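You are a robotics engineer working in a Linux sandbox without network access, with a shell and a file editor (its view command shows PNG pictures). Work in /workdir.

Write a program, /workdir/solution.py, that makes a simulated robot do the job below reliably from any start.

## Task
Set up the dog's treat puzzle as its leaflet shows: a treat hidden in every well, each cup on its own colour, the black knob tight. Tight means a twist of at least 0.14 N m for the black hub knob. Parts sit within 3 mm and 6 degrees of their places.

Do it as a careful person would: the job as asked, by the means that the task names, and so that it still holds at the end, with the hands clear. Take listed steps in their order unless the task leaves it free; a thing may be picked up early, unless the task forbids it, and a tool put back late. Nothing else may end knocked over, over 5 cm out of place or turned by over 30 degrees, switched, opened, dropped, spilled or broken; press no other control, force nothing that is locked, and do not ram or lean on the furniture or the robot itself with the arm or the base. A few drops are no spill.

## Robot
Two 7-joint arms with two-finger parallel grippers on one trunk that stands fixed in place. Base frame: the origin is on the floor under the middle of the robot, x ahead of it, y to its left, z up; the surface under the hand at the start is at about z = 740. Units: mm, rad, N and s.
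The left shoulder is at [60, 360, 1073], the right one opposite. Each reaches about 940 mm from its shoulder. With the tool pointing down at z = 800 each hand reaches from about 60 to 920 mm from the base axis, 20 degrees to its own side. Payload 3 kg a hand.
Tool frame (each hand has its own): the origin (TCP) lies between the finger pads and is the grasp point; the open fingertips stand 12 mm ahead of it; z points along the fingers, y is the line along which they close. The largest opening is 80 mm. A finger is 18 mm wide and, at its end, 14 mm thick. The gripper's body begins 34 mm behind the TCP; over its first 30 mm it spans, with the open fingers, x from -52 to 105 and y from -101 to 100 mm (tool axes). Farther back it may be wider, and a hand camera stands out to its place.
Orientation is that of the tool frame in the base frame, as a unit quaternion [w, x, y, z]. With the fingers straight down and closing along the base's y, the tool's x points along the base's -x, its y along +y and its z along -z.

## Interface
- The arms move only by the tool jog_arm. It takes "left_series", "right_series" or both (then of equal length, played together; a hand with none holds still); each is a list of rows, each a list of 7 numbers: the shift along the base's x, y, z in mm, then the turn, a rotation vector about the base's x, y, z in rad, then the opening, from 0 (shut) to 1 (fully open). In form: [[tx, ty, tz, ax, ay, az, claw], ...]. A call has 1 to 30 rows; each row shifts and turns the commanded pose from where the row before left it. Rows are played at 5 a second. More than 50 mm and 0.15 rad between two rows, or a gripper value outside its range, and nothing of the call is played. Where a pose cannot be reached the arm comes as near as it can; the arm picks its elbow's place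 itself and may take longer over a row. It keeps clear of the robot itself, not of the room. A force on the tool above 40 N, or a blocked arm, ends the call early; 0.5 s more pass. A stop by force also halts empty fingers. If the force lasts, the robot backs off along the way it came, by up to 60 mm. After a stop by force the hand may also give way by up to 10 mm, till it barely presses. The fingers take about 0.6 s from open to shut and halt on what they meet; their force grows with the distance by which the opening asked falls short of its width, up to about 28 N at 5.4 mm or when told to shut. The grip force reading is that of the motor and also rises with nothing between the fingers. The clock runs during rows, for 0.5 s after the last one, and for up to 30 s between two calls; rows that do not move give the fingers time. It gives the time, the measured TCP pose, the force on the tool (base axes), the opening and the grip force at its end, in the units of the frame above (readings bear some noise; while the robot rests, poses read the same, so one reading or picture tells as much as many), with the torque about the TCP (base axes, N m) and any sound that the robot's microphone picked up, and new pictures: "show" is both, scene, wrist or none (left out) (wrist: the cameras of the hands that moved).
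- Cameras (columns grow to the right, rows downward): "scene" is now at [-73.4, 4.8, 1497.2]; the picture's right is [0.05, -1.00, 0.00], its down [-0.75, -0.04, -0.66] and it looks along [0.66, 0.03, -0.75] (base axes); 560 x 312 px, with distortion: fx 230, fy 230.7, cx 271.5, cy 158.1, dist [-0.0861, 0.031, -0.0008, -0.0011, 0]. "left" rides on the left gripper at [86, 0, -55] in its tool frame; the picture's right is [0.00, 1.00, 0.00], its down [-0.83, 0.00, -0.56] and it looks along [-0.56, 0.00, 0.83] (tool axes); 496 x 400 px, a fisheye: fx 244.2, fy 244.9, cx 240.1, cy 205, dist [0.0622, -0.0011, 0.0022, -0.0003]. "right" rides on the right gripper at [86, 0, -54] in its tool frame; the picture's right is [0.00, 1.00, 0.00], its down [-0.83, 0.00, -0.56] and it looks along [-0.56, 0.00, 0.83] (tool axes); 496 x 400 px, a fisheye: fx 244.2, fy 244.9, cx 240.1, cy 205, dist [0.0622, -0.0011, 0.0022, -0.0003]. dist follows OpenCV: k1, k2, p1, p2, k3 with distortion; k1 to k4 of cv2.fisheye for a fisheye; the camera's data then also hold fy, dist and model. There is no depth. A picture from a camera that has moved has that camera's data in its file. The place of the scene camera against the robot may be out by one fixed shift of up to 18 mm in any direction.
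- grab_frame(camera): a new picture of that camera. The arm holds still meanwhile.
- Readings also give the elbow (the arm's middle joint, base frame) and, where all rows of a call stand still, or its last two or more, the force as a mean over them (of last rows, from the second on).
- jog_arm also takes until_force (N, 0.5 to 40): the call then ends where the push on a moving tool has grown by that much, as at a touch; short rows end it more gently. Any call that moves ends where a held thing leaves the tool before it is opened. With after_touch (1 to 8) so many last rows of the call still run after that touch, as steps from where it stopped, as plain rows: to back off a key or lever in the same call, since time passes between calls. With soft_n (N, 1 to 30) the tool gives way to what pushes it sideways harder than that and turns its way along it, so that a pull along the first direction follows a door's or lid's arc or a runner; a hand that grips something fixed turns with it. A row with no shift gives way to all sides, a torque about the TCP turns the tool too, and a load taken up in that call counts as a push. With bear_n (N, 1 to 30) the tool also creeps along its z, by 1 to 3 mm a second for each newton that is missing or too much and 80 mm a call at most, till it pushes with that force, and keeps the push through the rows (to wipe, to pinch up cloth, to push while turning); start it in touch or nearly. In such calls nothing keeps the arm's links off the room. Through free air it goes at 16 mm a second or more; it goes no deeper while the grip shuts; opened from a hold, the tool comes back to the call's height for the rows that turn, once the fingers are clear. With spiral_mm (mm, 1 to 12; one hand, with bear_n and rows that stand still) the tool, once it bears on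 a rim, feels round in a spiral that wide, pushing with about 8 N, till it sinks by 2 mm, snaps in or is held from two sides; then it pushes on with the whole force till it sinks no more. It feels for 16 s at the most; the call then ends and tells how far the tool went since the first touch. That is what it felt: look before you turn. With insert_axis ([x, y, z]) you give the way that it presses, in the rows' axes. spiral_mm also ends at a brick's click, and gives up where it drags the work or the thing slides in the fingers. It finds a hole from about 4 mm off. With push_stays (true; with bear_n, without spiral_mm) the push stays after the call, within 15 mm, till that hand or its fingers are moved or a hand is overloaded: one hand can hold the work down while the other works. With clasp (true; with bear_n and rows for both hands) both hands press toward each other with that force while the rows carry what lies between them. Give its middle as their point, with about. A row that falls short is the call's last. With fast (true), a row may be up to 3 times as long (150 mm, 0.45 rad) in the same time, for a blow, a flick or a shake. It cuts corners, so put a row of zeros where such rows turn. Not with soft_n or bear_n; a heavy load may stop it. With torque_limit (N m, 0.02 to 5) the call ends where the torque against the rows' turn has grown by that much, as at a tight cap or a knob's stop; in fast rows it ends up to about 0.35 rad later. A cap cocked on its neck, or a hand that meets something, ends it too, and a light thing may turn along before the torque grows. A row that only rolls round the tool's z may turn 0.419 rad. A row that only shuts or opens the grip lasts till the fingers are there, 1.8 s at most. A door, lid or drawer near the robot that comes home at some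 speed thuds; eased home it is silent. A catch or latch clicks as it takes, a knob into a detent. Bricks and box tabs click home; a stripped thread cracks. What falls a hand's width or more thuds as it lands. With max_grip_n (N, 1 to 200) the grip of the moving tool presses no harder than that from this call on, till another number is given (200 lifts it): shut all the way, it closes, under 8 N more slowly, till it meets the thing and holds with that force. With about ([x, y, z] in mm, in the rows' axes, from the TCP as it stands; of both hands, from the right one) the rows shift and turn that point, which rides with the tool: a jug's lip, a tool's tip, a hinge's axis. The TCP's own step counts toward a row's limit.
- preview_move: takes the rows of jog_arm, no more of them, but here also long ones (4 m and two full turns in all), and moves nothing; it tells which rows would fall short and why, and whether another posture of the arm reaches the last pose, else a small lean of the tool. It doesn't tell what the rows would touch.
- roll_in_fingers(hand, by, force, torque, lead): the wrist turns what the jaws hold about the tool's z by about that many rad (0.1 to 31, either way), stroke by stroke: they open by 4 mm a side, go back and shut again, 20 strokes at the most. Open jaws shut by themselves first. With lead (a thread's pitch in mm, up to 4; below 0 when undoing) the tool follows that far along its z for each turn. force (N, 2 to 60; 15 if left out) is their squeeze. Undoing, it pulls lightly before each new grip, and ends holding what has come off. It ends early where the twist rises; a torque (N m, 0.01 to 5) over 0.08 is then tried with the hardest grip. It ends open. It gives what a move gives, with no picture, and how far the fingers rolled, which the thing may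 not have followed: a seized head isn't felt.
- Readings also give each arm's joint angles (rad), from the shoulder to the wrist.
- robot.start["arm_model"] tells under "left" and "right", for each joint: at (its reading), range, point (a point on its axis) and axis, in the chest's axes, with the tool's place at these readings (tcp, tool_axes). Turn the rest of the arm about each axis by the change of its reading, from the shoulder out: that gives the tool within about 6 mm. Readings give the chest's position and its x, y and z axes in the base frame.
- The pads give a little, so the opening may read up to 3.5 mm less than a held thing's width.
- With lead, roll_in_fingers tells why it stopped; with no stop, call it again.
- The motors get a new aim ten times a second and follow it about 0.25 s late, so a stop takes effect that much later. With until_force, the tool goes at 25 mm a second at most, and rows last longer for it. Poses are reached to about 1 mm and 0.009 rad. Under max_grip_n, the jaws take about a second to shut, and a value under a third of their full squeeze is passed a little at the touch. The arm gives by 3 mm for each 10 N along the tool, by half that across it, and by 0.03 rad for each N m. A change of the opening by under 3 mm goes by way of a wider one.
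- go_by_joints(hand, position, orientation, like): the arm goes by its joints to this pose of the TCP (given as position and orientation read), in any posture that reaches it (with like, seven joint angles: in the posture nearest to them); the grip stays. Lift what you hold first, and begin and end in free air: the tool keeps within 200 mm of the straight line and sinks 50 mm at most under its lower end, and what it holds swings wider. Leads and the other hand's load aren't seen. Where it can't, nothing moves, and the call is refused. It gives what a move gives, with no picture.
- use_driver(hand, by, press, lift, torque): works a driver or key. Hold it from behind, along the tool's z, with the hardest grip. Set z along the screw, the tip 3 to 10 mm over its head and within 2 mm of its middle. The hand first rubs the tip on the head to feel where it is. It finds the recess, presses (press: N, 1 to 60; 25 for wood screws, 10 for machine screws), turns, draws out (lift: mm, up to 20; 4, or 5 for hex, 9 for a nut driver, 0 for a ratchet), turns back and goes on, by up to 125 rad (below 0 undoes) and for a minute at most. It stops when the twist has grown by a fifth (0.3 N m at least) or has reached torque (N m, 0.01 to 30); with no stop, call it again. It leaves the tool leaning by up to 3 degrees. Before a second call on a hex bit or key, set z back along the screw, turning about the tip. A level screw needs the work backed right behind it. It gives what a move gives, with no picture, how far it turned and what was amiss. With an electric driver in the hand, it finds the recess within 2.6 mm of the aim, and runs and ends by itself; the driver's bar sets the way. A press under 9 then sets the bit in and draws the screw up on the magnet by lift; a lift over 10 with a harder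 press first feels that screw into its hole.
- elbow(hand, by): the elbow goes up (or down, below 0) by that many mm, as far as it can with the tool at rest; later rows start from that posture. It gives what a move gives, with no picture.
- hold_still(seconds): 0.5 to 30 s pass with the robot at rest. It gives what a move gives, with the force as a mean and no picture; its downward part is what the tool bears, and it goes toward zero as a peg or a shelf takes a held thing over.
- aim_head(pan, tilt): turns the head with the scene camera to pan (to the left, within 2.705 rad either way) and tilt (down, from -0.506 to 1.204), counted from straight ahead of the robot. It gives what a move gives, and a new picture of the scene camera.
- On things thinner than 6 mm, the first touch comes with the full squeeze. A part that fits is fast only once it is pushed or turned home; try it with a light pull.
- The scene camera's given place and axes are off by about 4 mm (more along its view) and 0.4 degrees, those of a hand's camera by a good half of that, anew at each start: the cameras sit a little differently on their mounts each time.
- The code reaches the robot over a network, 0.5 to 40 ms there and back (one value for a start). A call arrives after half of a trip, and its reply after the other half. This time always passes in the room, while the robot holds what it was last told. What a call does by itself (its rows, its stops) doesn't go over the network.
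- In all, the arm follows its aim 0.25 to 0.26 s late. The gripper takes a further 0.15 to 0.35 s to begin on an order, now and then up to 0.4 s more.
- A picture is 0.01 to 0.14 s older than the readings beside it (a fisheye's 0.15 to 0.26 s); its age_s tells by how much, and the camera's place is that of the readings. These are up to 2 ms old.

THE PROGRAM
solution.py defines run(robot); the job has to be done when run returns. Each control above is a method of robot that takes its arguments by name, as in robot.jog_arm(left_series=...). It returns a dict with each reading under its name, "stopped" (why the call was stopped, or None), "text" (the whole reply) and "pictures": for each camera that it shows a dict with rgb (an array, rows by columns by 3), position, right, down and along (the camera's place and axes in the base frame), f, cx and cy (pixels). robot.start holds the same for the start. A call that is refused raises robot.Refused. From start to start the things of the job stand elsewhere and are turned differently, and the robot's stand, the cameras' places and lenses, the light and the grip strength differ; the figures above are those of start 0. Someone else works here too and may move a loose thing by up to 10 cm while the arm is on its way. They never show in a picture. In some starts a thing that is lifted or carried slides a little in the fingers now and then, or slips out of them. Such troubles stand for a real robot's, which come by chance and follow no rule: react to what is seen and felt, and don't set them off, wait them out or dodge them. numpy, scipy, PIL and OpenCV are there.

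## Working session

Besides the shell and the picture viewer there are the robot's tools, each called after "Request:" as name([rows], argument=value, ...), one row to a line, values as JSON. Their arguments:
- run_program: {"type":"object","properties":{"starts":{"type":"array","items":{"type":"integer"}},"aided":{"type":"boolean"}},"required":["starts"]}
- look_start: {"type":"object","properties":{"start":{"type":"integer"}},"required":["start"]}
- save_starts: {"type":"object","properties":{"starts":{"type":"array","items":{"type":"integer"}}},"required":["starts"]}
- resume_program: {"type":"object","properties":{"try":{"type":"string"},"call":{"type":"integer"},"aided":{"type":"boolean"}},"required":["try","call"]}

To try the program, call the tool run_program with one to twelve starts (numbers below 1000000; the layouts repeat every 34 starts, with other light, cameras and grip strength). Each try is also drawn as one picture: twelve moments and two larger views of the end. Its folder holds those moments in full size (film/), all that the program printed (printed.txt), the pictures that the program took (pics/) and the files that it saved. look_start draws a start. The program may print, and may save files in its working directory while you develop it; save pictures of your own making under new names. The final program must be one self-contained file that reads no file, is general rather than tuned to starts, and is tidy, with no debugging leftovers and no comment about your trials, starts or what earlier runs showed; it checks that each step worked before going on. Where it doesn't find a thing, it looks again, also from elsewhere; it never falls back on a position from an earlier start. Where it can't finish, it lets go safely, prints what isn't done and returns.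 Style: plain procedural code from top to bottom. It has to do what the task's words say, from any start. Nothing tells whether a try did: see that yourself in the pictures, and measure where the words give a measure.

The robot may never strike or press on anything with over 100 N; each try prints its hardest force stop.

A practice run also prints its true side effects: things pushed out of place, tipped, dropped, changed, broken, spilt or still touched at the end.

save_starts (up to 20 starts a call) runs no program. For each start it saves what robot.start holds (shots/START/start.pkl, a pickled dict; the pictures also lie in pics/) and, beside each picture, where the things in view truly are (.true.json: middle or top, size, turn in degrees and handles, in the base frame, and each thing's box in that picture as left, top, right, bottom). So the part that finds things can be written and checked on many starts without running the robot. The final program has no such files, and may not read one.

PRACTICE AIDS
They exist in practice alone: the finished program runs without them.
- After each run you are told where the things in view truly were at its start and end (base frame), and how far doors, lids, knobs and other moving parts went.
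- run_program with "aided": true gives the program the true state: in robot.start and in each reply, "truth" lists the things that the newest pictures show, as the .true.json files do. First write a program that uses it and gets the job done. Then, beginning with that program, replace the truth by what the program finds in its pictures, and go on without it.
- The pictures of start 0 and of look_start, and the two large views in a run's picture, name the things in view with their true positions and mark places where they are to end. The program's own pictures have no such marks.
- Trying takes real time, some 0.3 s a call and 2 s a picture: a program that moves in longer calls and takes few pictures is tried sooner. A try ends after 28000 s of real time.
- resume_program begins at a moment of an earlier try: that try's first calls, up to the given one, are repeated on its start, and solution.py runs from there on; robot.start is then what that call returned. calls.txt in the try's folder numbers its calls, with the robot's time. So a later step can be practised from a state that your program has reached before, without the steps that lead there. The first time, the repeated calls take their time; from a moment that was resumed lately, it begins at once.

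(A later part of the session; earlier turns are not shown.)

```bash
cd /workdir; ls; wc -l src/*; cat src/a_shapes.py src/b_motion.py
```

```text
camlib.py
chk.py
col1.py
data
devlib.py
dg.py
ed.py
fit0.py
fk.py
lay.py
lg.sh
m1.py
old
pics
rl.py
runs
shots
solution.py
src
start0
t1.py
t10.py
t11.py
t12.py
t13.py
t14.py
t15.py
t16.py
t17.py
t18.py
t19.py
t2.py
t20.py
t21.py
t22.py
t23.py
t24.py
t3.py
t4.py
t5.py
t6.py
t7.py
t8.py
t9.py
truthlib.py
view
vw.py
  219 src/a_shapes.py
  213 src/b_motion.py
   71 src/c_camera.py
  186 src/d_fit.py
  143 src/e_find.py
  221 src/f_survey.py
  212 src/g_plan.py
  163 src/h_handle.py
  275 src/i_steps.py
   96 src/z_dev.py
   41 src/z_exp.py
 1840 total
"""Set up the dog's treat puzzle as its leaflet shows.

The program finds the puzzle's base, calibrates both hand cameras on it and surveys the table. It then
takes the leaflet's steps in order: treats, covers, pegs, wheel, knob, cups. Each part is measured by
fitting its outline to close pictures, gripped where the hand has room, set in by touch and looked at again.

Lengths are in mm, angles in rad. A pose is a pair (position, rotation matrix) in the robot's frame.
"""
from functools import lru_cache
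from itertools import islice

import cv2
import numpy as np
from numpy.linalg import norm
from scipy.spatial.transform import Rotation

S = {}  # what is known: the robot, its last reading, the base's pose, the parts


class Stuck(Exception):
    """A step can't be done."""


# ---------------------------------------------------------------- poses

X, Y, Z = np.eye(3)
DOWN = np.diag([-1.0, 1.0, -1.0])
DEG = np.pi / 180


def turn(vector):
    return cv2.Rodrigues(np.asarray(vector, float))[0]


def turn_vector(R):
    return Rotation.from_matrix(R).as_rotvec()


def wrap(angle, period=2 * np.pi):
    return (angle + period / 2) % period - period / 2


def to_world(pose, points):
    return np.asarray(points, float) @ pose[1].T + pose[0]


def to_local(pose, points):
    return (np.asarray(points, float) - pose[0]) @ pose[1]


def compose(outer, inner):
    return to_world(outer, inner[0]), outer[1] @ inner[1]


def inverse(pose):
    return -pose[0] @ pose[1], pose[1].T


def shifted(pose, shift):
    return pose[0] + shift, pose[1]


def lean_and_yaw(R):
    """Split a rotation into a turn about the vertical and the lean (a rotation vector) that follows it."""
    axis = np.array([-R[1, 2], R[0, 2], 0])
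    lean = (axis / norm(axis) if norm(axis) > 1e-9 else X) * np.arctan2(norm(axis), R[2, 2])
    flat = turn(-lean) @ R
    return lean, np.arctan2(flat[1, 0], flat[0, 0])


def tilt_of(pose):
    return np.arccos(np.clip(pose[1][2, 2], -1, 1))


# ---------------------------------------------------------------- shapes
# A shape is a list of convex pieces; a piece is its corner points and whether it is round.

def lathe(profile, x=0.0, y=0.0):
    a = np.arange(32) * np.pi / 16
    return np.concatenate([np.c_[x + r * np.cos(a), y + r * np.sin(a), np.full(32, z)] for r, z in profile]), True


def block(xs, ys, zs):
    return np.array([[x, y, z] for x in xs for y in ys for z in zs], float), False


def plate(profile, cut):
    return np.array([[sx * a, sy * b, z] for x, y, z in profile for sx in (1, -1) for sy in (1, -1)
                     for a, b in ((x, y - cut), (x - cut, y))], float), False


# The parts in the leaflet's order, each about its middle and standing as it is to end.
CUP = [lathe([(22, -17), (22, -8), (20, 11.6), (13.5, 16.6)])]
SHAPE = {
    'treat': [lathe([(10, -8), (11, -6.5), (11, 5.0), (9.5, 7.4)])],
    'cover': [plate([(24.8, 20.8, -15), (24.8, 20.8, -9.3)], 4),
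              plate([(11.7, 8.8, -9), (11.7, 8.8, 13.2), (9.7, 6.8, 14.7)], 2)],
    'peg': [lathe([(5.8, -22), (5.8, -8)]), lathe([(10.6, -8), (11.3, 14.7), (6, 22)])],
    'wheel': [lathe([(49, -10), (49, -4)]), lathe([(13.7, -4), (13.7, 10)]),
              block((-4, 4), (29, 46), (-4, 7)), block((-4, 4), (-46, -29), (-4, 7))],
    'knob': [lathe([(15, -8.5), (15, 2.6), (11.6, 7.6)])],
    'green': CUP, 'yellow': CUP, 'red': CUP}
CUPS = 'green', 'yellow', 'red'
NAME = {kind: kind + ' cup' * (kind in CUPS) for kind in SHAPE}
COUNT = dict(treat=7, cover=2, peg=2, wheel=1, knob=1, green=1, yellow=1, red=1)
HEIGHT = dict(treat=16, cover=30, peg=44, wheel=20, knob=17, green=34, yellow=34, red=34)
WIDTH = dict(treat=22, cover=18, peg=23, wheel=28, knob=30, green=43, yellow=43, red=43)  # where it is gripped

# The base, from the middle of its deck; x points the way that the covers slide shut.
BOARD_Z, TABLE_Z, TRACK_Y = -27, -36, 95
RING_WELLS = [(75, 0), (-69.6, -34), (-69.6, 34)]
OPEN_WELLS = [(50, TRACK_Y), (50, -TRACK_Y), (0, 29), (0, -29)]
WELLS = OPEN_WELLS + RING_WELLS
PEG_HOLES = [(12, TRACK_Y), (12, -TRACK_Y)]
RINGS = [lathe([(17.5, 0), (17.5, 6)], *at) for at in RING_WELLS]
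RAILS = [block((-12, 85), (y + 15 * s, y + 27 * s), (7, 10)) for y in (TRACK_Y, -TRACK_Y) for s in (1, -1)]
WALLS = [block((-100, 85), (y + 22 * s, y + 27 * s), (0, 7)) for y in (TRACK_Y, -TRACK_Y) for s in (1, -1)]
POST = lathe([(5, 0), (5, 20), (4, 32)])
BODY = block((-103, 103), (-128, 128), (BOARD_Z, 0))
TUNNELS = [block((-12, 85), (y - 27, y + 27), (0, 10)) for y in (TRACK_Y, -TRACK_Y)]  # no room for fingers in there

# What stands round the base, from where the base is first seen.
TABLE_HEIGHT = 740  # over the floor, roughly
TABLE = block((-455, 310), (-430, 430), (-200, TABLE_Z))
BOARD = block((-196.5, 136.5), (-400, 400), (TABLE_Z, BOARD_Z))
HOLDERS = [lathe([(11, BOARD_Z), (11, BOARD_Z + 14)], -30, y) for y in (-215, -285)]
FRIDGE = block((-450, 400), (505, 1100), (-750, 1100))
LEAFLET = block((0, 315), (-211, 211), (-250, 0))
LEAFLET_POSE = np.array([148.0, 0, TABLE_Z]), turn(-54 * DEG * Y)

# The robot.
HANDS = ('left', 'right')
SIDE = dict(left=1, right=-1)
CAMERA = np.array([86.0, 0, -55])


def grid(xs, ys, zs):
    return np.stack(np.meshgrid(xs, ys, zs), -1).reshape(-1, 3)


@lru_cache
def finger_points(opening):
    rows = ((12, 14), (6, 14), (0, 15), (-8, 17), (-16, 22), (-25, 26), (-34, 28))
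    one = np.concatenate([grid(np.linspace(-9, 9, 4), opening / 2 + np.linspace(0, t, 4), [z]) for z, t in rows])
    return np.concatenate([one, one * [1, -1, 1]])


@lru_cache
def hand_points(opening):
    """Points on the fingers, the gripper's body, the box and the camera on it, and the wrist, in the tool frame."""
    span = np.linspace(-101, 101, 21)
    return np.concatenate([
        finger_points(opening), grid([-20, -7, 7, 20], span, [-34]), grid([-25, 25], span, [-55, -78, -100]),
        grid([-52, -41, -30], [-21, -7, 7, 21], [-40, -61, -82]), grid([45, 60], [0], [-66]),
        np.array([91, 0, -62]) + grid([-11, 0, 11], [-13, 0, 13], [-9, 9]) @ turn(-34 * DEG * Y).T,
        lathe([(50, -110), (58, -150), (62, -200)])[0][::3]])


def corners_of(kind, pose):
    return to_world(pose, np.concatenate([piece[0] for piece in SHAPE[kind]]))


def solids_of(parts):
    return [(part['pose'], piece) for part in parts for piece in SHAPE[part['kind']]]


def on_base(place):
    return to_world(S['base'], place), S['base'][1]


def leaflet():
    return [(compose(S['bench'], LEAFLET_POSE), LEAFLET)]


def fridge():
    return [(S['bench'], FRIDGE)]


def ground():
    """What a part can rest on, as solids: pairs of a pose and a piece."""
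    return ([(S['bench'], piece) for piece in [TABLE, BOARD] + HOLDERS]
            + [(S['base'], piece) for piece in [BODY, POST] + RINGS + WALLS + TUNNELS])


def obstacles():
    return boxed(ground() + leaflet() + fridge() + solids_of(S['parts']))


def boxed(solids):
    """The boxes and cylinders round solids, as arrays: middles, axes, half sizes, which are round."""
    low, high = (np.array([limit(piece[0], 0) for _, piece in solids]) for limit in (np.min, np.max))
    return (np.array([to_world(pose, middle) for (pose, _), middle in zip(solids, (low + high) / 2)]),
            np.array([pose[1] for pose, _ in solids]), (high - low) / 2, np.array([piece[1] for _, piece in solids]))


def distances(points, middles, axes, halves, round_ones):
    """The signed distance from each box or cylinder to each point."""
    offset = np.abs((points - middles[:, None]) @ axes)
    offset[round_ones, :, :2] = np.hypot(offset[round_ones, :, :1], offset[round_ones, :, 1:2]) * [1, 0]
    x, y, z = np.moveaxis(offset - halves[:, None], 2, 0)
    outside = np.sqrt(np.maximum(x, 0) ** 2 + np.maximum(y, 0) ** 2 + np.maximum(z, 0) ** 2)
    return outside + np.minimum(np.maximum(np.maximum(x, y), z), 0)


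def gap(points, boxes):
    """The least gap between a cloud of points and boxes, or 50 if there is more room than that."""
    middle = points.mean(0)
    near = distances(middle[None], *boxes)[:, 0] < norm(points - middle, axis=1).max() + 50
    return distances(points, *[array[near] for array in boxes]).min(initial=50)


def floor_at(points):
    """The height of the deck, the board or the table under points."""
    height = S['bench'][0][2] + TABLE_Z
    for pose, piece in ((S['bench'], BOARD), (S['base'], BODY)):
        low, high = piece[0].min(0), piece[0].max(0)
        at = to_local(pose, points)[..., :2]
        height = np.where(np.all((at > low[:2]) & (at < high[:2]), axis=-1), pose[0][2] + high[2], height)
    return height


# ---------------------------------------------------------------- moving the arms

WRIST_RANGE = 142 * DEG


def tool(hand):
    w, x, y, z = S['reading'][hand + '_orientation']
    return np.array(S['reading'][hand + '_position'], float), Rotation.from_quat([x, y, z, w]).as_matrix()


def shoulder(hand):
    return np.array([60.0, 360 * SIDE[hand], 1073])


def bearing(hand, point):
    away = point - shoulder(hand)
    return np.arctan2(away[1], away[0])


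def middle_yaw(hand, point):
    """The tool's yaw with the last joint in the middle of its range."""
    return bearing(hand, point) - SIDE[hand] * 45 * DEG


def wrist_turn(hand, pose):
    return wrap(lean_and_yaw(pose[1] @ DOWN)[1] - middle_yaw(hand, pose[0]))


def spare_reach(hand, pose):
    """How much farther the arm could stretch at this pose."""
    along = pose[1][:, 2]
    away = pose[0] - 207 * along - shoulder(hand)
    return 718 - np.hypot(norm(away - (away @ along) * along) - 88, away @ along)


def between(hand, start, end, step, turn_step=0.14):
    """Poses from start (left out) to end; the wrist turns the way that stays inside its range."""
    leans = [lean_and_yaw(pose[1] @ DOWN)[0] for pose in (start, end)]
    yaws = [middle_yaw(hand, pose[0]) + wrist_turn(hand, pose) for pose in (start, end)]
    angle = np.hypot(norm(leans[1] - leans[0]), yaws[1] - yaws[0]) + 0.3 * norm(leans[1] - leans[0])
    count = int(np.ceil(max(norm(end[0] - start[0]) / step, angle / turn_step, 1)))
    return [(start[0] + (end[0] - start[0]) * t,
             turn(leans[0] + (leans[1] - leans[0]) * t) @ turn(Z * (yaws[0] + (yaws[1] - yaws[0]) * t)) @ DOWN)
            for t in np.arange(1, count + 1) / count]


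def path_through(hand, poses, step, turn_step=0.14):
    path = [tool(hand)]
    for pose in poses:
        path += between(hand, path[-1], pose, step, turn_step)
    return path


def rows_of(hand, path):
    return [[float(v) for v in (*(b[0] - a[0]), *turn_vector(b[1] @ a[1].T), S['opening'][hand] / 80)]
            for a, b in zip(path, path[1:])]


def play(hand, path, rest=0, **options):
    """Play a path, then some rows at rest. Returns whether it ran to its end."""
    rows = rows_of(hand, path + path[-1:] * rest)
    for first in range(0, len(rows), 30):
        S['reading'] = S['robot'].jog_arm(**{hand + '_series': rows[first:first + 30]}, **options)
        if S['reading']['stopped']:
            return False
    return True


def move(hand, pose, step=40, **options):
    return play(hand, path_through(hand, [pose], step), **options)


def nudge(hand, shift, step=40, **options):
    return move(hand, shifted(tool(hand), shift), step, **options)


def set_opening(hand, opening):
    """Open or shut the fingers; returns their width."""
    S['opening'][hand] = opening
    play(hand, [tool(hand)], rest=1)
    return S['reading'][hand + '_grip_width']


def arm(hand, angles):
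    """For rows of joint angles: a point on each joint's axis, those axes, the tool's place and its axes."""
    model, points, axes = S['robot'].start['arm_model'][hand], [], []
    shift = np.tile(S['reading']['chest position'], (len(angles), 1))
    R = np.tile(np.transpose(S['reading']['chest axes']), (len(angles), 1, 1))
    for point, axis, change in zip(model['point'], model['axis'], (angles - model['at']).T):
        points.append(R @ point + shift)
        axes.append(R @ axis)
        R = R @ Rotation.from_rotvec(np.outer(change, axis)).as_matrix()
        shift = points[-1] - R @ point
    return np.stack(points, 1), np.stack(axes, 1), R @ model['tcp'] + shift, R @ np.transpose(model['tool_axes'])


def follow(hand, angles, pose):
    """The joint angles after a short step to a pose, moved as little as can be, and the way that leaves the tool be."""
    points, axes, place, R = arm(hand, angles)
    ways, gains, effects = np.linalg.svd(np.concatenate([np.cross(axes, place[:, None] - points) / 300, axes], 2))
    miss = np.c_[(pose[0] - place) / 300, turn_vector(pose[1] @ R.transpose(0, 2, 1))]
    change = np.einsum('nij,nj,njk,nk->ni', ways[..., :6], gains / (gains ** 2 + 1e-3), effects, miss)
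    return angles + change, ways[..., 6]


def postures(hand):
    """The arm's joint angles, then those with the elbow swung ever farther to either side and the tool at rest."""
    found = [np.array([S['reading'][hand + '_joint angles']] * 2)]
    swing = follow(hand, found[0], tool(hand))[1] * [[1], [-1]]
    for _ in range(9):
        angles, way = follow(hand, found[-1] + 0.2 * swing, tool(hand))
        swing = way * np.sign(np.sum(way * swing, 1, keepdims=True))
        found.append(angles)
    return np.concatenate(found)[1:]


def elbow_room(hand, angles):
    """For rows of joint angles, the gap between the forearm and the fridge."""
    points, axes = arm(hand, angles)[:2]
    balls = [np.linspace(points[:, 3] + side * axes[:, 3], points[:, 4] + side * axes[:, 5], 5) for side in (60, -60)]
    return distances(np.reshape(balls, (-1, 3)), *boxed(fridge())).reshape(10, -1).min(0) - 60


def rate_postures(hand, path):
    """Postures from which the arm may begin a path, and their costs: inf if it would lack room on the way."""
    track = [postures(hand)]
    for pose in path[1:]:
        track.append(follow(hand, track[-1], pose)[0])
    low, high = np.transpose(S['robot'].start['arm_model'][hand]['range'])
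    spare = np.minimum(track[1:] - low, high - track[1:]).min(axis=(0, 2))
    room = elbow_room(hand, np.concatenate(track)).reshape(len(track), -1).min(0)
    costs = np.maximum(0, 20 - room) / 8 + 8 * np.maximum(0, 0.12 - spare) + 0.8 * track[-1][:, 2] ** 2
    costs[0] -= 0.4
    return track[0], np.where((room > -3) & (spare > -0.05), costs, np.inf)


def moving_points(hand):
    """The hand and what it holds, in the tool frame."""
    points = [hand_points(max(S['opening'][hand], S['reading'][hand + '_grip_width']))]
    if S['held'][hand]:
        points.append(corners_of(*S['held'][hand]))
    return np.concatenate(points)


def raised(pose, points, over_deck):
    """The pose, lifted if need be till all the points are that high over the deck."""
    return shifted(pose, Z * max(0, S['base'][0][2] + over_deck - to_world(pose, points)[:, 2].min()))


def route(hand, end):
    """Poses that lead up, across above all the parts, round the leaflet if need be, and down."""
    start, points = tool(hand), moving_points(hand)
    for limit in (np.inf, 100, 40, -20):
        corners = [shifted(pose, -X * max(0, pose[0][0] - S['bench'][0][0] - limit)) for pose in (start, end)]
        across = corners[:1] + between(hand, *corners, 60, 0.4)
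        across = [raised(pose, points, 47) for pose in across]
        if all(gap(to_world(pose, points), boxed(leaflet())) > 15 for pose in across[1:-1]):
            break
    poses = [raised(start, points, 47)] + across + [raised(end, points, 47)]
    return [a for a, b in zip(poses, poses[1:] + [end]) if norm(b[0] - a[0]) + 100 * norm(b[1] - a[1]) > 0.01] + [end]


def take_turn(hand):
    if S['working'] not in (hand, None):
        park(S['working'])
    S['working'] = hand


def can_travel(hand, end):
    """Whether the arm can get to a pose."""
    take_turn(hand)
    path = path_through(hand, route(hand, end), 48)
    if rate_postures(hand, path)[1].min() == np.inf:
        return False
    rows = rows_of(hand, path[:-1:1 + len(path) // 20] + path[-1:])
    try:
        return 'fall short' not in S['robot'].preview_move(**{hand + '_series': rows})['text']
    except S['robot'].Refused:
        return False


def swing_elbow(hand, swing):
    """Take the arm through these postures, with the tool at rest above the parts."""
    move(hand, raised(tool(hand), moving_points(hand), 55))
    pose = {name: S['reading'][f'{hand}_{name}'] for name in ('position', 'orientation')}
    try:
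        for angles in swing:
            S['reading'] = S['robot'].go_by_joints(hand=hand, like=angles.tolist(), **pose)
    except S['robot'].Refused:
        pass


def travel(hand, end, opening=None):
    """Go to a pose through free air, with the other arm out of the way. Returns whether the tool got there."""
    take_turn(hand)
    if opening is not None:
        S['opening'][hand] = opening
    for tries_left in (2, 1, 0):
        path = path_through(hand, route(hand, end), 31 if S['held'][hand] else 48)
        starts, costs = rate_postures(hand, path)
        if np.argmin(costs) == 0 or not tries_left:
            break
        swing_elbow(hand, starts[np.argmin(costs):0:-6][::-1])
    if costs[0] < np.inf:
        play(hand, path, rest=3)
    return norm(tool(hand)[0] - end[0]) < 8 and norm(turn_vector(tool(hand)[1] @ end[1].T)) < 0.08


def park(hand):
    travel(hand, (np.array([420.0, 300 * SIDE[hand], 1250]), DOWN))
    S['working'] = None
```

```bash
cd /workdir; cat src/g_plan.py
```

```text
# ---------------------------------------------------------------- planning grips

# For each kind: the height on its axis at which the pads hold it; the most that the tool may be pitched against it
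# when it is set in, and the slant from which it rights itself (degrees); the heights above its place at which it
# may be let go; how far above its place it can first touch.
HANDLING = dict(treat=(6, 30, 30, (10.5, 12, 14, 16.5, 18.5, 20.5, 23, 25), 23), cover=(5, 30, 8, [0], 7),
                peg=(11.5, 60, 0, (0, 3, 6), 16), wheel=(4, 30, 8, [0], 32), knob=(1, 0, 15, [0], 4),
                **dict.fromkeys(CUPS, (5, 45, 10, (0, 3), 7)))
PADS_AT, PITCH, SLANT, LET_GO, ENTRY = ({kind: row[k] for kind, row in HANDLING.items()} for k in range(5))
SPINS = np.arange(24) * 15 * DEG


def way_in(R):
    """The direction in which the open fingers come down past a part."""
    way = R[:, 1] * R[2, 1] - Z
    return way / norm(way)


def grip_width(kind, hold):
    """The width of a part along the line on which the fingers close."""
    return round(np.ptp(to_world(hold, SHAPE[kind][min(1, len(SHAPE[kind]) - 1)][0])[:, 1]))


def strain(hand, pose):
    """How awkward a pose is for the arm."""
    spare, wrist = spare_reach(hand, pose), wrist_turn(hand, pose)
    if spare < 4 or abs(wrist) > WRIST_RANGE or pose[1][2, 2] > -0.45:
        return np.inf
    return 0.12 * wrist ** 2 + np.arccos(min(1, -pose[1][2, 2])) + 0.03 * max(0, 30 - spare)


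def surroundings(without=None):
    """What the fingers may come close to, and what they must keep well off."""
    others = [part for part in S['parts'] if part is not without]
    return boxed(ground()), boxed(solids_of(others) + leaflet() + fridge())


def crowding(pose, opening, around):
    """How tight it is for the hand on its way down to a pose: 0 with room to spare, inf if it would touch."""
    fingers, body = np.split(to_world(pose, hand_points(opening)), [len(finger_points(opening))])
    if gap(fingers, around[0]) < 1.3 or gap(body, around[0]) < 6:
        return np.inf
    room = 12
    for back in (0, 20, 45, 75):
        shift = way_in(pose[1]) * back
        room = min(room, gap(fingers - shift, around[1]), gap(body - shift, around[1]) - 4)
        if room < 3:
            return np.inf
    return 0.08 * (12 - room)


def cheapest(options, extra, enough):
    """The least cost and its result; options begin with a cost, extra(option) gives a further cost and a result."""
    found = [(np.inf, None)]
    for option in sorted(options, key=lambda option: option[0]):
        if option[0] >= min(cost for cost, _ in found) - 0.05 or len(found) > enough:
            break
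        cost, result = extra(option)
        if cost < np.inf:
            found.append((option[0] + cost, result))
    return min(found, key=lambda entry: entry[0])


def resting(kind, point, R):
    """The pose in which a part, turned like this, touches the ground under a point."""
    return np.array([*point[:2], floor_at(point) - corners_of(kind, (np.zeros(3), R))[:, 2].min()]), R


def best_release(hand, kind, hold, goal, slants, around, allowed=bool):
    """The cost of the best way to set a held part down at goal, and the part's pose as it is let go.

    On a spare spot the part may be let go at one of the slants (degrees); for its own place, slants is None.
    """
    if slants:
        poses = [resting(kind, goal[0], turn(Z * spin) @ turn(hold[1][1] * slant * DEG))
                 for spin in SPINS for slant in slants]
    else:
        poses = [(goal[0], goal[1] @ turn(Z * spin)) for spin in ((0, np.pi) if kind in ORIENTED else SPINS)]
    options = [(strain(hand, compose(pose, inverse(hold))) + 4 * tilt_of(compose(inverse(goal), pose)), pose)
               for pose in poses]
    heights = [0] if slants else LET_GO[kind]

    def extra(option):
        for height in heights:
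            pose = shifted(option[1], Z * height)
            cost = crowding(compose(pose, inverse(hold)), grip_width(kind, hold) + 10, around)
            if cost < np.inf and allowed(compose(pose, inverse(hold))):
                return cost + 0.15 * (height - heights[0]), pose
        return np.inf, None

    return cheapest(options, extra, 12)


def grips(part, most_pitch, skews):
    """Ways to grip a part: a cost, the tool's pose, and the part's pose in the tool once the fingers have shut.

    The tool may be spun about the part's axis and pitched about the line on which the fingers close. It may also be
    skew to the part, which then turns into line as the fingers shut.
    """
    kind, pose = part['kind'], part['pose']
    lying = tilt_of(pose) > 60 * DEG
    point = to_world(pose, Z * PADS_AT[kind] * (kind == 'peg' or not lying))
    for spin in SPINS[::6] if kind == 'cover' else SPINS:
        for pitch in [pitch for pitch in np.arange(-150, 151, 7.5) if abs(pitch) <= most_pitch]:
            R = pose[1] @ turn(Z * spin) @ DOWN @ turn(Y * pitch * DEG)
            if R[2, 2] > -0.45 or abs(R[2, 1]) > (0.3 if lying else 0.62):
                continue
            way = way_in(R)
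            depth = 6 * R[:, 2] @ way + 9 * abs(R[:, 0] @ way)
            for lift, aside in ((0, 0), (0, 3), (0, -3), (2.5, 0), (5, 0)):
                offset = -6 * R[:, 2] - lift * way + aside * np.cross(way, R[:, 1])
                cost = 1.5 * (abs(pitch) * DEG + (kind == 'cover') * np.sin(spin) ** 2) + 0.25 * lift + 0.1 * abs(aside)
                for skew in skews if depth - lift > 5 else ():
                    askew = turn(np.cross(pose[1][:, 2], R[:, 1]) * skew * DEG * (2 if lying else 1))
                    yield (cost + 5 * abs(skew) * DEG, (point + askew @ offset, askew @ R),
                           compose(inverse((point + offset, R)), pose))


def alike(plan, hand, grip):
    """Whether a grip is much the same as that of a plan."""
    offset, R = compose(inverse(grip), plan['grip'])
    return hand == plan['hand'] and norm(offset) < 15 and norm(turn_vector(R)) < 0.3


def best_grip(part, most_pitch, skews, around, barred, sequel):
    """The plan of the best grip, or None; sequel(hand, hold) gives the cost of what follows, and where that is."""
    kind, own, sequels = part['kind'], boxed(solids_of([part])), {}

    def extra(option):
        _, hand, grip, hold = option
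        key = hand, *np.round(hold[0]), *np.round(hold[1][:, 2], 2), *np.round(hold[1][1] * (kind in ORIENTED), 2)
        if sequels.get(key, [0])[0] == np.inf or any(alike(plan, hand, grip) for plan in barred):
            return np.inf, None
        for slack in (18, 10):
            opening = min(80, grip_width(kind, hold) + slack)
            cost = crowding(grip, opening, around) + 0.05 * (18 - slack)
            if cost < np.inf and gap(to_world(grip, hand_points(opening)), own) > 1.3:
                if key not in sequels:
                    sequels[key] = sequel(hand, hold)
                further, relay = sequels[key]
                return cost + further, dict(hand=hand, grip=grip, hold=hold, opening=opening, relay=relay)
        return np.inf, None

    return cheapest([(cost + strain(hand, grip) + 0.25 * (hand != S['working']), hand, grip, hold)
                     for cost, grip, hold in grips(part, most_pitch, skews) for hand in HANDS], extra, 30)[1]


def direct_plan(part, goal, around, barred=()):
    """A plan that takes a part straight to its place."""
    return best_grip(part, PITCH[part['kind']], [0], around, barred,
                     lambda hand, hold: (best_release(hand, part['kind'], hold, goal, None, around)[0], None))


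def bare_points(kind, start, goal, around):
    """Level points on the table or the board with room for a part, the nearest to its way first."""
    beside = boxed([(S['base'], BODY)] + [(S['bench'], piece) for piece in HOLDERS])
    ring = lathe([(max(WIDTH[kind], np.ptp(SHAPE[kind][0][0][:, 0])) / 2 + 14, 0)])[0]
    found = []
    for point in to_world(S['bench'], grid([-320, -280, -240, -160, -90, -20], np.arange(-320, 321, 40), [0])):
        point = resting(kind, point, np.eye(3))[0]
        room = min(gap(point + ring, beside), gap(point + ring, around[1]))
        if np.ptp(floor_at(point + ring)) == 0 and floor_at(point) < S['base'][0][2] and room > 15:
            found.append((norm(point - start) + norm(point - goal[0]) - 5 * room, point))
    return [point for _, point in sorted(found, key=lambda entry: entry[0])][:30]


def upright_spots(kind, points, goal, around):
    """A few poses in which a part may stand on these points, to be taken from there straight to its place."""
    poses = (resting(kind, point, np.eye(3)) for point in points)
    return list(islice((pose for pose in poses if direct_plan(dict(kind=kind, pose=pose), goal, around)), 4))


def best_relay(hand, kind, hold, spots, slants, around):
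    """The cost of putting a held part down on the best of the spots, and that spot with the slants."""
    def extra(option):
        return best_release(hand, kind, hold, option[1], slants, around)[0], (option[1], slants)

    return cheapest([(0.15 * k, spot) for k, spot in enumerate(spots)], extra, 2)


def upright_slants(kind):
    return sorted({SLANT[kind] * share for share in (-1, -0.5, 0, 0.5, 1)})


def relay_plan(part, spots, slants, skews, around, barred=()):
    """A plan that takes a part to one of the spots."""
    return best_grip(part, 150, skews, around, barred,
                     lambda hand, hold: best_relay(hand, part['kind'], hold, spots, slants, around))


def make_plan(part, goal, barred=()):
    """Hand, grip and opening for a part, and where to put it down if it must be gripped anew; or None.

    A part goes straight to its place if it can. Else it is first stood on a spare spot; one that lies where it can't
    be raised is first laid where it can.
    """
    kind, around = part['kind'], surroundings(part)
    plan = direct_plan(part, goal, around, barred)
    if plan:
        return plan
    points = bare_points(kind, part['pose'][0], goal, around)
    spots, slants = upright_spots(kind, points, goal, around), upright_slants(kind)
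    plan = relay_plan(part, spots, slants, [0], around, barred)
    if not plan and tilt_of(part['pose']) > 60 * DEG:
        laid = (dict(kind=kind, pose=resting(kind, point, turn(Z * way * DEG) @ turn(Y * np.pi / 2)))
                for point in points[:8] for way in (180, 120, 240))
        good = (one['pose'] for one in laid
                if direct_plan(one, goal, around) or relay_plan(one, spots, slants, [0], around))
        plan = relay_plan(part, list(islice(good, 3)), [-90, 90], [0, -6, 6], around, barred)
    return plan or relay_plan(part, spots, slants, [-12, -6, 6, 12], around, barred)
```

```bash
cd /workdir; cat src/h_handle.py src/i_steps.py
```

```text
# ---------------------------------------------------------------- picking up and setting down

def settle(hand, pose, tolerance=0.6):
    """Correct the last bit of the tool's error. Returns whether it touched nothing."""
    for _ in range(5):
        here = tool(hand)
        if norm(pose[0] - here[0]) < tolerance:
            break
        nearer = here[0] + 0.8 * (pose[0] - here[0]), turn(0.6 * turn_vector(pose[1] @ here[1].T)) @ here[1]
        if not play(hand, [here, nearer], rest=1, until_force=4):
            return False
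    return True


def holding(hand):
    return bool(S['held'][hand]) and S['reading'][hand + '_grip_width'] > 0.5 * grip_width(*S['held'][hand])


def let_go(hand):
    """Open the fingers a little and draw them up from the part."""
    set_opening(hand, min(80, S['reading'][hand + '_grip_width'] + 12))
    S['held'][hand] = None
    nudge(hand, -45 * way_in(tool(hand)[1]), 12)


def still_there(hand, part, pictures):
    """The part's pose, made finer with a picture from just over it; None if it has been moved."""
    marks, pictures = MARKS[part['kind']], pictures + [look(hand)]
    spread = [2, 2, 0.5, FIXED, FIXED, 0.03 if part['kind'] in ORIENTED else FIXED]
    pose, shares, _ = fit(pictures, marks, part['pose'], spread, (4, 3, 2))
    likeness = shares[-1] + filled(marks, pictures[-1:], pose)
    least = 0.45 if part['kind'] == 'peg' else 0.85  # a white peg hardly shows against glare
    return pose if likeness > least and norm(pose[0] - part['pose'][0]) < 4 else None


def pick(part, plan, pictures):
    """Grip a part as planned and lift it. Returns whether the hand holds it."""
    hand, kind, way = plan['hand'], part['kind'], way_in(plan['grip'][1])
    if not travel(hand, shifted(plan['grip'], -way * (HEIGHT[kind] / 2 + 28)), plan['opening']):
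        return False
    pose = still_there(hand, part, pictures)
    if pose is None:
        return False
    grip = compose(pose, compose(inverse(part['pose']), plan['grip']))
    over = shifted(grip, -way * (HEIGHT[kind] / 2 + 11 - PADS_AT[kind]))
    if move(hand, over, 5, until_force=4) and settle(hand, over, 1) and move(hand, grip, 3, until_force=3):
        settle(hand, grip, 0.8)
    if norm(tool(hand)[0] - grip[0]) < 3:
        miss = to_local(grip, tool(hand)[0]) * [1, 0, 1]
        width = set_opening(hand, 0)
        if -7 < width - grip_width(kind, plan['hold']) < 3:
            S['held'][hand] = kind, shifted(plan['hold'], -miss)
            if nudge(hand, 20 * Z, 4, until_force=8) or not holding(hand):
                forget(part)
                return True
            S['held'][hand] = None
    set_opening(hand, plan['opening'])
    nudge(hand, -45 * way, 12)
    return False


def check_hold(picture):
    """Measure how the part sits in the fingers, in which it may have slid."""
    hand = picture['hand']
    kind, hold = S['held'][hand]
    pose, axes, twist = compose(picture['tool'], hold), picture['tool'][1], [0.01, 0.02, 0.01]
    kept, shares, _ = fit([picture], MARKS[kind], pose, [0.6, 0.6, 0.6] + twist, (3, 2, 2), axes)
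    tries = [fit([picture], MARKS[kind], shifted(pose, -Z * sag), [1.5, 0.6, 5] + twist, (9, 6, 4, 2, 2), axes)
             for sag in (0, 5, 10)]
    slid, better, _ = max(tries, key=lambda found: found[1][0])
    S['held'][hand] = kind, compose(inverse(picture['tool']), slid if better[0] > shares[0] + 0.12 else kept)


def look_for_lost(hand):
    """Look round for a part that has slipped out of the fingers."""
    under = tool(hand)[0]
    under[2] = floor_at(under)
    S['held'][hand] = None
    update(two_views(hand, under, 230), under, 220)


def carry(hand, release):
    """Carry the held part to over its pose of release. Returns whether it got there."""
    over = raised(compose(release, inverse(S['held'][hand][1])), moving_points(hand), 47)
    return holding(hand) and travel(hand, over) and holding(hand)


def height_over(hand, release):
    return (compose(tool(hand), S['held'][hand][1])[0] - release[0])[2]


def lower(hand, release, entry, force):
    """Lower the held part to its pose of release, gently from where it can first touch. Returns how high it stays."""
    over = shifted(compose(release, inverse(S['held'][hand][1])), Z * (entry + 4))
    if move(hand, over, 5, until_force=5) and settle(hand, over):
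        nudge(hand, -Z * (height_over(hand, release) + 1.5), 1.5, until_force=force)
    return height_over(hand, release)


def insert(hand, release, entry):
    """Lower the held part into its place, feeling for it if it meets a rim. Returns whether it is in."""
    high = lower(hand, release, entry, 4)
    if high > 2.5 and holding(hand):
        high = lower(hand, release, high - 1, 4)
    if high > 2.5 and holding(hand):
        play(hand, [tool(hand)], rest=3, bear_n=5, spiral_mm=2.5, insert_axis=[0, 0, -1])
    return holding(hand) and height_over(hand, release) < 2.5


def release_at(hand, goal, slants=None):
    """The best pose in which to let the held part go at goal, of those that the arm can get to; or None."""
    return best_release(hand, *S['held'][hand], goal, slants, surroundings(), lambda pose: can_travel(hand, pose))[1]


def put_down(hand, release, spot):
    """Let the held part go at a pose over a spot on the table or the board."""
    kind = S['held'][hand][0]
    if release and carry(hand, release):
        check_hold(look(hand))
        lower(hand, release, 2, 2)
        if not S['reading']['stopped']:
            nudge(hand, -10 * Z, 1, until_force=2)
        if holding(hand):
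            let_go(hand)
            S['parts'].append(dict(kind=kind, pose=spot, place=None))


def put_aside(hand, spot, slants):
    put_down(hand, release_at(hand, spot, slants), spot)


def put_away(hand, goal, origin):
    """Put down a held part that can't be set in as it is held: upright if it can be, at worst where it came from."""
    kind, around = S['held'][hand][0], surroundings()
    spots = upright_spots(kind, bare_points(kind, tool(hand)[0], goal, around), goal, around)
    for slants in (upright_slants(kind), [-90, -45, 45, 90]):
        for spot in spots:
            if holding(hand):
                put_aside(hand, spot, slants)
    if holding(hand):
        put_down(hand, origin, origin)


def set_in(hand, place):
    """Bring the held part to its place on the base, without letting go. Returns whether it is there."""
    kind = S['held'][hand][0]
    for attempt in range(3):
        goal = on_base(place)
        release = release_at(hand, goal) if holding(hand) else None
        if release is None or not carry(hand, release):
            break
        release = compose(inverse(goal), release)
        picture = look(hand)
        check_hold(picture)
        if attempt or not follow_base([picture]):
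            locate_base(hand)
            if not carry(hand, compose(on_base(place), release)):
                break
        if insert(hand, compose(on_base(place), release), max(0, ENTRY[kind] - release[0][2])):
            return True
    return False


# ---------------------------------------------------------------- the leaflet's steps

PLACES = dict(treat=[(*at, -9) for at in WELLS], cover=[(50, y, 15) for y in (TRACK_Y, -TRACK_Y)],
              peg=[(*at, 6) for at in PEG_HOLES], wheel=[(0, 0, 10)], knob=[(0, 0, 30)])
SET_DOWN = dict(cover=-100 * X, knob=7 * Z)  # from its place, where a part is set down to be slid or screwed home
SEATED = dict(MARKS, treat=[('treat', [lathe([(10, 6.5)])], 1)], peg=[('grey', SHAPE['peg'][1:], 1)])  # what shows
KNOB_TORQUE, KNOB_LEAD = 0.2, 1.2


def open_places(kind):
    """The places on the base that still want a part of this kind."""
    places = [(*S['rings'][kind], 17)] if kind in CUPS else PLACES[kind]
    return [place for place in places if place not in [part['place'] for part in S['parts']]]


def choose(kind, goal):
    """The loose part to take next and the hand for it: one that can go straight to its place if there is one."""
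    parts = sorted(loose(kind), key=lambda part: norm(part['pose'][0] - goal[0]))
    for planner in (lambda part: direct_plan(part, goal, surroundings(part)), lambda part: make_plan(part, goal)):
        for part in parts:
            plan = planner(part)
            if plan:
                return part, plan['hand']
    return parts[0], nearest_hand(parts[0]['pose'][0])


def fetch(kind, goal, barred):
    """Pick up a loose part, by another grip than those that have failed. Returns the plan if a hand holds it."""
    part, hand = choose(kind, goal)
    part, pictures = inspect(hand, part)
    while part:
        plan = make_plan(part, goal, barred)
        if not plan:
            barred.clear()
            break
        if can_travel(plan['hand'], plan['grip']):
            if pick(part, plan, pictures):
                return plan
            part = None
        barred.append(plan)
    return None


def bring(kind, place, barred):
    """Try once to bring a part to this place. Returns the hand that still holds it there, if any."""
    plan = fetch(kind, on_base(place), barred)
    if not plan:
        return None
    hand = plan['hand']
    if plan['relay']:
        put_aside(hand, *plan['relay'])
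    elif set_in(hand, place):
        return hand
    if holding(hand):
        barred.append(plan)
        put_away(hand, on_base(place), compose(plan['grip'], plan['hold']))
    if holding(hand):
        raise Stuck(f'there is no spot to put the {NAME[kind]} down')
    if S['held'][hand]:
        look_for_lost(hand)
    return None


def handiest(poses):
    """The hand for which these poses are least awkward."""
    return min(HANDS, key=lambda hand: sum(strain(hand, pose) for pose in poses) + (hand != S['working']))


def slide_home(place, offset):
    """Push a cover from this offset along its track to the stop, with shut fingers behind its handle."""
    def behind(x, aside, height=29):
        return on_base((x - 23.5, place[1] + aside, height))[0], S['base'][1] @ turn(-0.25 * Y) @ DOWN

    x, hand = place[0] + offset[0], handiest([behind(place[0] + 4, 0)])
    if not travel(hand, behind(x - 10, 0, 59), 0):
        return
    for aside in (0, 4, -4):
        if move(hand, behind(x - 10, aside), 5, until_force=3) and settle(hand, behind(x - 10, aside)):
            if x > place[0] - 8 or move(hand, behind(place[0] - 8, aside), 5, until_force=3):
                nudge(hand, S['base'][1] @ X * 12, 0.8, until_force=2)
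            x = to_local(S['base'], tool(hand)[0])[0] + 23.5
        nudge(hand, S['base'][1] @ X * -6)
        if x > place[0] - 2:
            break
    nudge(hand, 30 * Z, 12)


def screw_home(hand, place, high):
    """Turn the knob, which is that high over its place, till it is tight. The grip is put right between turns."""
    for by in (3, 31, 31, 31, 31):
        S['reading'] = S['robot'].roll_in_fingers(hand=hand, by=by, force=20, torque=KNOB_TORQUE, lead=KNOB_LEAD)
        S['tight'], S['held'][hand] = 'rose to the torque' in S['reading']['text'], None
        high = max(0, high - S['reading']['fingers rolled'] * KNOB_LEAD / (2 * np.pi))
        set_opening(hand, WIDTH['knob'] + 14)
        position, R = tool(hand)
        position[2] = on_base(place)[0][2] + high + 5.5
        if S['tight'] or not move(hand, (position, turn(Z * lean_and_yaw(R @ DOWN)[1]) @ DOWN), 2, until_force=3):
            break
    nudge(hand, 40 * Z, 12)


def tighten(place, high):
    """Take hold of the knob on its post and screw it home."""
    point = on_base(place)[0] + (high + 5.5) * Z
    hand = nearest_hand(point)
    grip = point, turn(Z * middle_yaw(hand, point)) @ DOWN
    if travel(hand, shifted(grip, 30 * Z), WIDTH['knob'] + 14) and move(hand, grip, 3, until_force=3):
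        settle(hand, grip)
        screw_home(hand, place, high)


def turn_wheel(wheel, yaw):
    """Take one fin of the wheel between the fingers and lead it back from this yaw."""
    def at_fin(yaw, side, way):
        R = wheel['pose'][1] @ turn(Z * yaw)
        return wheel['pose'][0] + R @ [0, 38.5 * side, 11], R @ turn(Z * way * np.pi / 2) @ DOWN

    around, options = surroundings(wheel), []
    for hand in HANDS:
        for fin in ((1, 1), (1, -1), (-1, 1), (-1, -1)):
            poses = [at_fin(yaw * share, *fin) for share in (1, 0.67, 0.33, 0)]
            options.append((sum(strain(hand, pose) + crowding(pose, 22, around) for pose in poses), hand, poses))
    cost, hand, poses = min(options, key=lambda option: option[0] + (option[1] != S['working']))
    if cost < np.inf and travel(hand, shifted(poses[0], 40 * Z), 22):
        if move(hand, poses[0], 4, until_force=3) and play(hand, path_through(hand, poses[1:], 3), until_force=4):
            settle(hand, poses[-1])
            set_opening(hand, 9)
            set_opening(hand, 22)
        nudge(hand, 40 * Z, 12)


def offset_of(part, pictures):
    """The pose of a set part against its place, as the pictures show it; None if they show no such part there."""
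    kind, goal = part['kind'], part['pose']
    if len(pictures) < 2:
        return None
    above = solids_of([other for other in S['parts'] if other['place'] and other['place'][2] > part['place'][2]])
    above += [(S['base'], rail) for rail in RAILS if kind in ('treat', 'cover', 'peg')]
    views = [dict(picture, hidden=silhouette(picture, above, 2)) for picture in pictures]
    spread = [4, 4, 4, 0.05, 0.05, 0.4 if kind in ORIENTED else FIXED]
    starts = [(shift, R) for R in (attitudes(kind)[0] if kind == 'wheel' else [np.eye(3)])
              for shift in np.linspace(0 * X, SET_DOWN.get(kind, 0), dict(cover=11, knob=2).get(kind, 1))]
    pose, shares, _ = max((fit(views, SEATED[kind], compose(goal, start), spread, (7, 5, 3, 2, 2)) for start in starts),
                          key=lambda found: found[1].mean())
    if shares.mean() > 0.33 and filled(SEATED[kind], views, pose) > 0.42:
        return compose(inverse(goal), pose)
    return None


def yaw_of(offset):
    return wrap(lean_and_yaw(offset[1])[1], np.pi)


def seated(kind, offset):
    """Whether a part at this offset from its place is as it should be."""
    near = offset and np.abs(offset[0]).max() < (4.5 if kind == 'treat' else 2.5) and tilt_of(offset) < 5 * DEG
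    return bool(near) and (kind != 'wheel' or abs(yaw_of(offset)) < 3 * DEG) and (kind != 'knob' or S['tight'])


def put_right(part, offset):
    """Slide, turn or screw home a part that is in its track or on the post. Returns whether it was such a part."""
    (x, y, z), kind, place = offset[0], part['kind'], part['place']
    if tilt_of(offset) > 5 * DEG or abs(y) > 2.5:
        return False
    if kind == 'cover' and x < 0 and abs(z) < 2.5 and any(hole[1] == place[1] for hole in open_places('peg')):
        slide_home(place, offset[0])
    elif kind == 'wheel' and max(abs(x), abs(z)) < 2.5:
        turn_wheel(part, yaw_of(offset))
    elif kind == 'knob' and abs(x) < 2.5 and z < 10:
        tighten(place, max(0, z))
    else:
        return False
    return True


def check(kind, place):
    """Look whether a part sits in this place, put it right if it nearly does, and note it as set if it does."""
    part, pictures = dict(kind=kind, pose=on_base(place), place=place), []
    S['parts'].append(part)
    for _ in range(4):
        hand = nearest_hand(part['pose'][0])
        for _ in range(1 if pictures else 2):
            pictures += filter(None, [look_at(hand, part['pose'][0], pictures, 150)])
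        if not follow_base(pictures[-2:]):
            before = part['pose'][0]
            locate_base(hand)
            if norm(part['pose'][0] - before) > 2:
                pictures = two_views(hand, part['pose'][0], 150)
        offset = offset_of(part, pictures[-2:])
        if seated(kind, offset):
            return True
        if offset and put_right(part, offset):
            pictures = []
    forget(part)
    update(pictures[-2:], part['pose'][0], 125)
    return False


def search(kind):
    """Look for parts that have gone missing: over the table, and in the places into which they may have fallen."""
    for _ in range(4):
        survey()
        for place in open_places(kind):
            if len(loose(kind)) < wanted(kind):
                check(kind, place)
        if loose(kind) or not wanted(kind):
            return
    raise Stuck(f'no {NAME[kind]} is to be found')


def set_all(kind):
    """Do one step of the leaflet: fill every place for this kind of part."""
    barred, missed = [], 0
    for _ in range(10 + 3 * wanted(kind)):
        if wanted(kind) - len(loose(kind)) > missed or wanted(kind) and not loose(kind):
            search(kind)
        missed = max(0, wanted(kind) - len(loose(kind)))
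        if not wanted(kind):
            return
        place = open_places(kind)[0]
        hand = bring(kind, np.add(place, SET_DOWN.get(kind, 0)), barred)
        if not hand:
            continue
        if kind == 'knob':
            screw_home(hand, place, SET_DOWN[kind][2])
        else:
            let_go(hand)
        if kind == 'cover':
            slide_home(place, SET_DOWN[kind])
        check(kind, place)
    if wanted(kind):
        raise Stuck(f"a {NAME[kind]} couldn't be brought to its place")


def review():
    """Look at all the set parts that are not hidden, since a later step may have disturbed them."""
    pictures = two_views(nearest_hand(S['base'][0]), S['base'][0], 220)
    follow_base(pictures)
    lids = [part['place'] for part in S['parts'] if part['place'] and part['kind'] != 'treat']
    for part in [part for part in S['parts'] if part['place']]:
        hidden = part['kind'] == 'treat' and any(norm(np.subtract(lid, part['place'])[:2]) < 35 for lid in lids)
        if not hidden and not seated(part['kind'], offset_of(part, pictures)):
            forget(part)
            check(part['kind'], part['place'])


def clear_hands():
    """Put down what is still held, and take the hands out of the way."""
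    for hand in HANDS:
        if holding(hand):
            nudge(hand, Z * (S['deck'] + TABLE_Z + 12 - tool(hand)[0][2]), 3, until_force=3)
            let_go(hand)
    if S['working']:
        park(S['working'])


def run(robot):
    S.update(robot=robot, reading=robot.start, working=None, parts=[], surveys=0, wood={}, tight=False,
             deck=TABLE_HEIGHT - TABLE_Z, opening=dict.fromkeys(HANDS, 80), held=dict.fromkeys(HANDS),
             mount=dict.fromkeys(HANDS, (np.zeros(3), np.eye(3))))
    try:
        get_bearings()
        for _ in range(2 * len(SHAPE)):
            steps = [kind for kind in SHAPE if wanted(kind)]
            if steps:
                set_all(steps[0])
                review()
    except (Stuck, robot.Refused) as trouble:
        print(f'Stopped: {trouble}.')
    clear_hands()
    undone = [f'{wanted(kind)} x {NAME[kind]} not in place' for kind in SHAPE if wanted(kind)]
    undone += [] if S['tight'] else ['the knob not tight']
    print('Not done: ' + ', '.join(undone) + '.' if undone else 'The puzzle is set up.')
```

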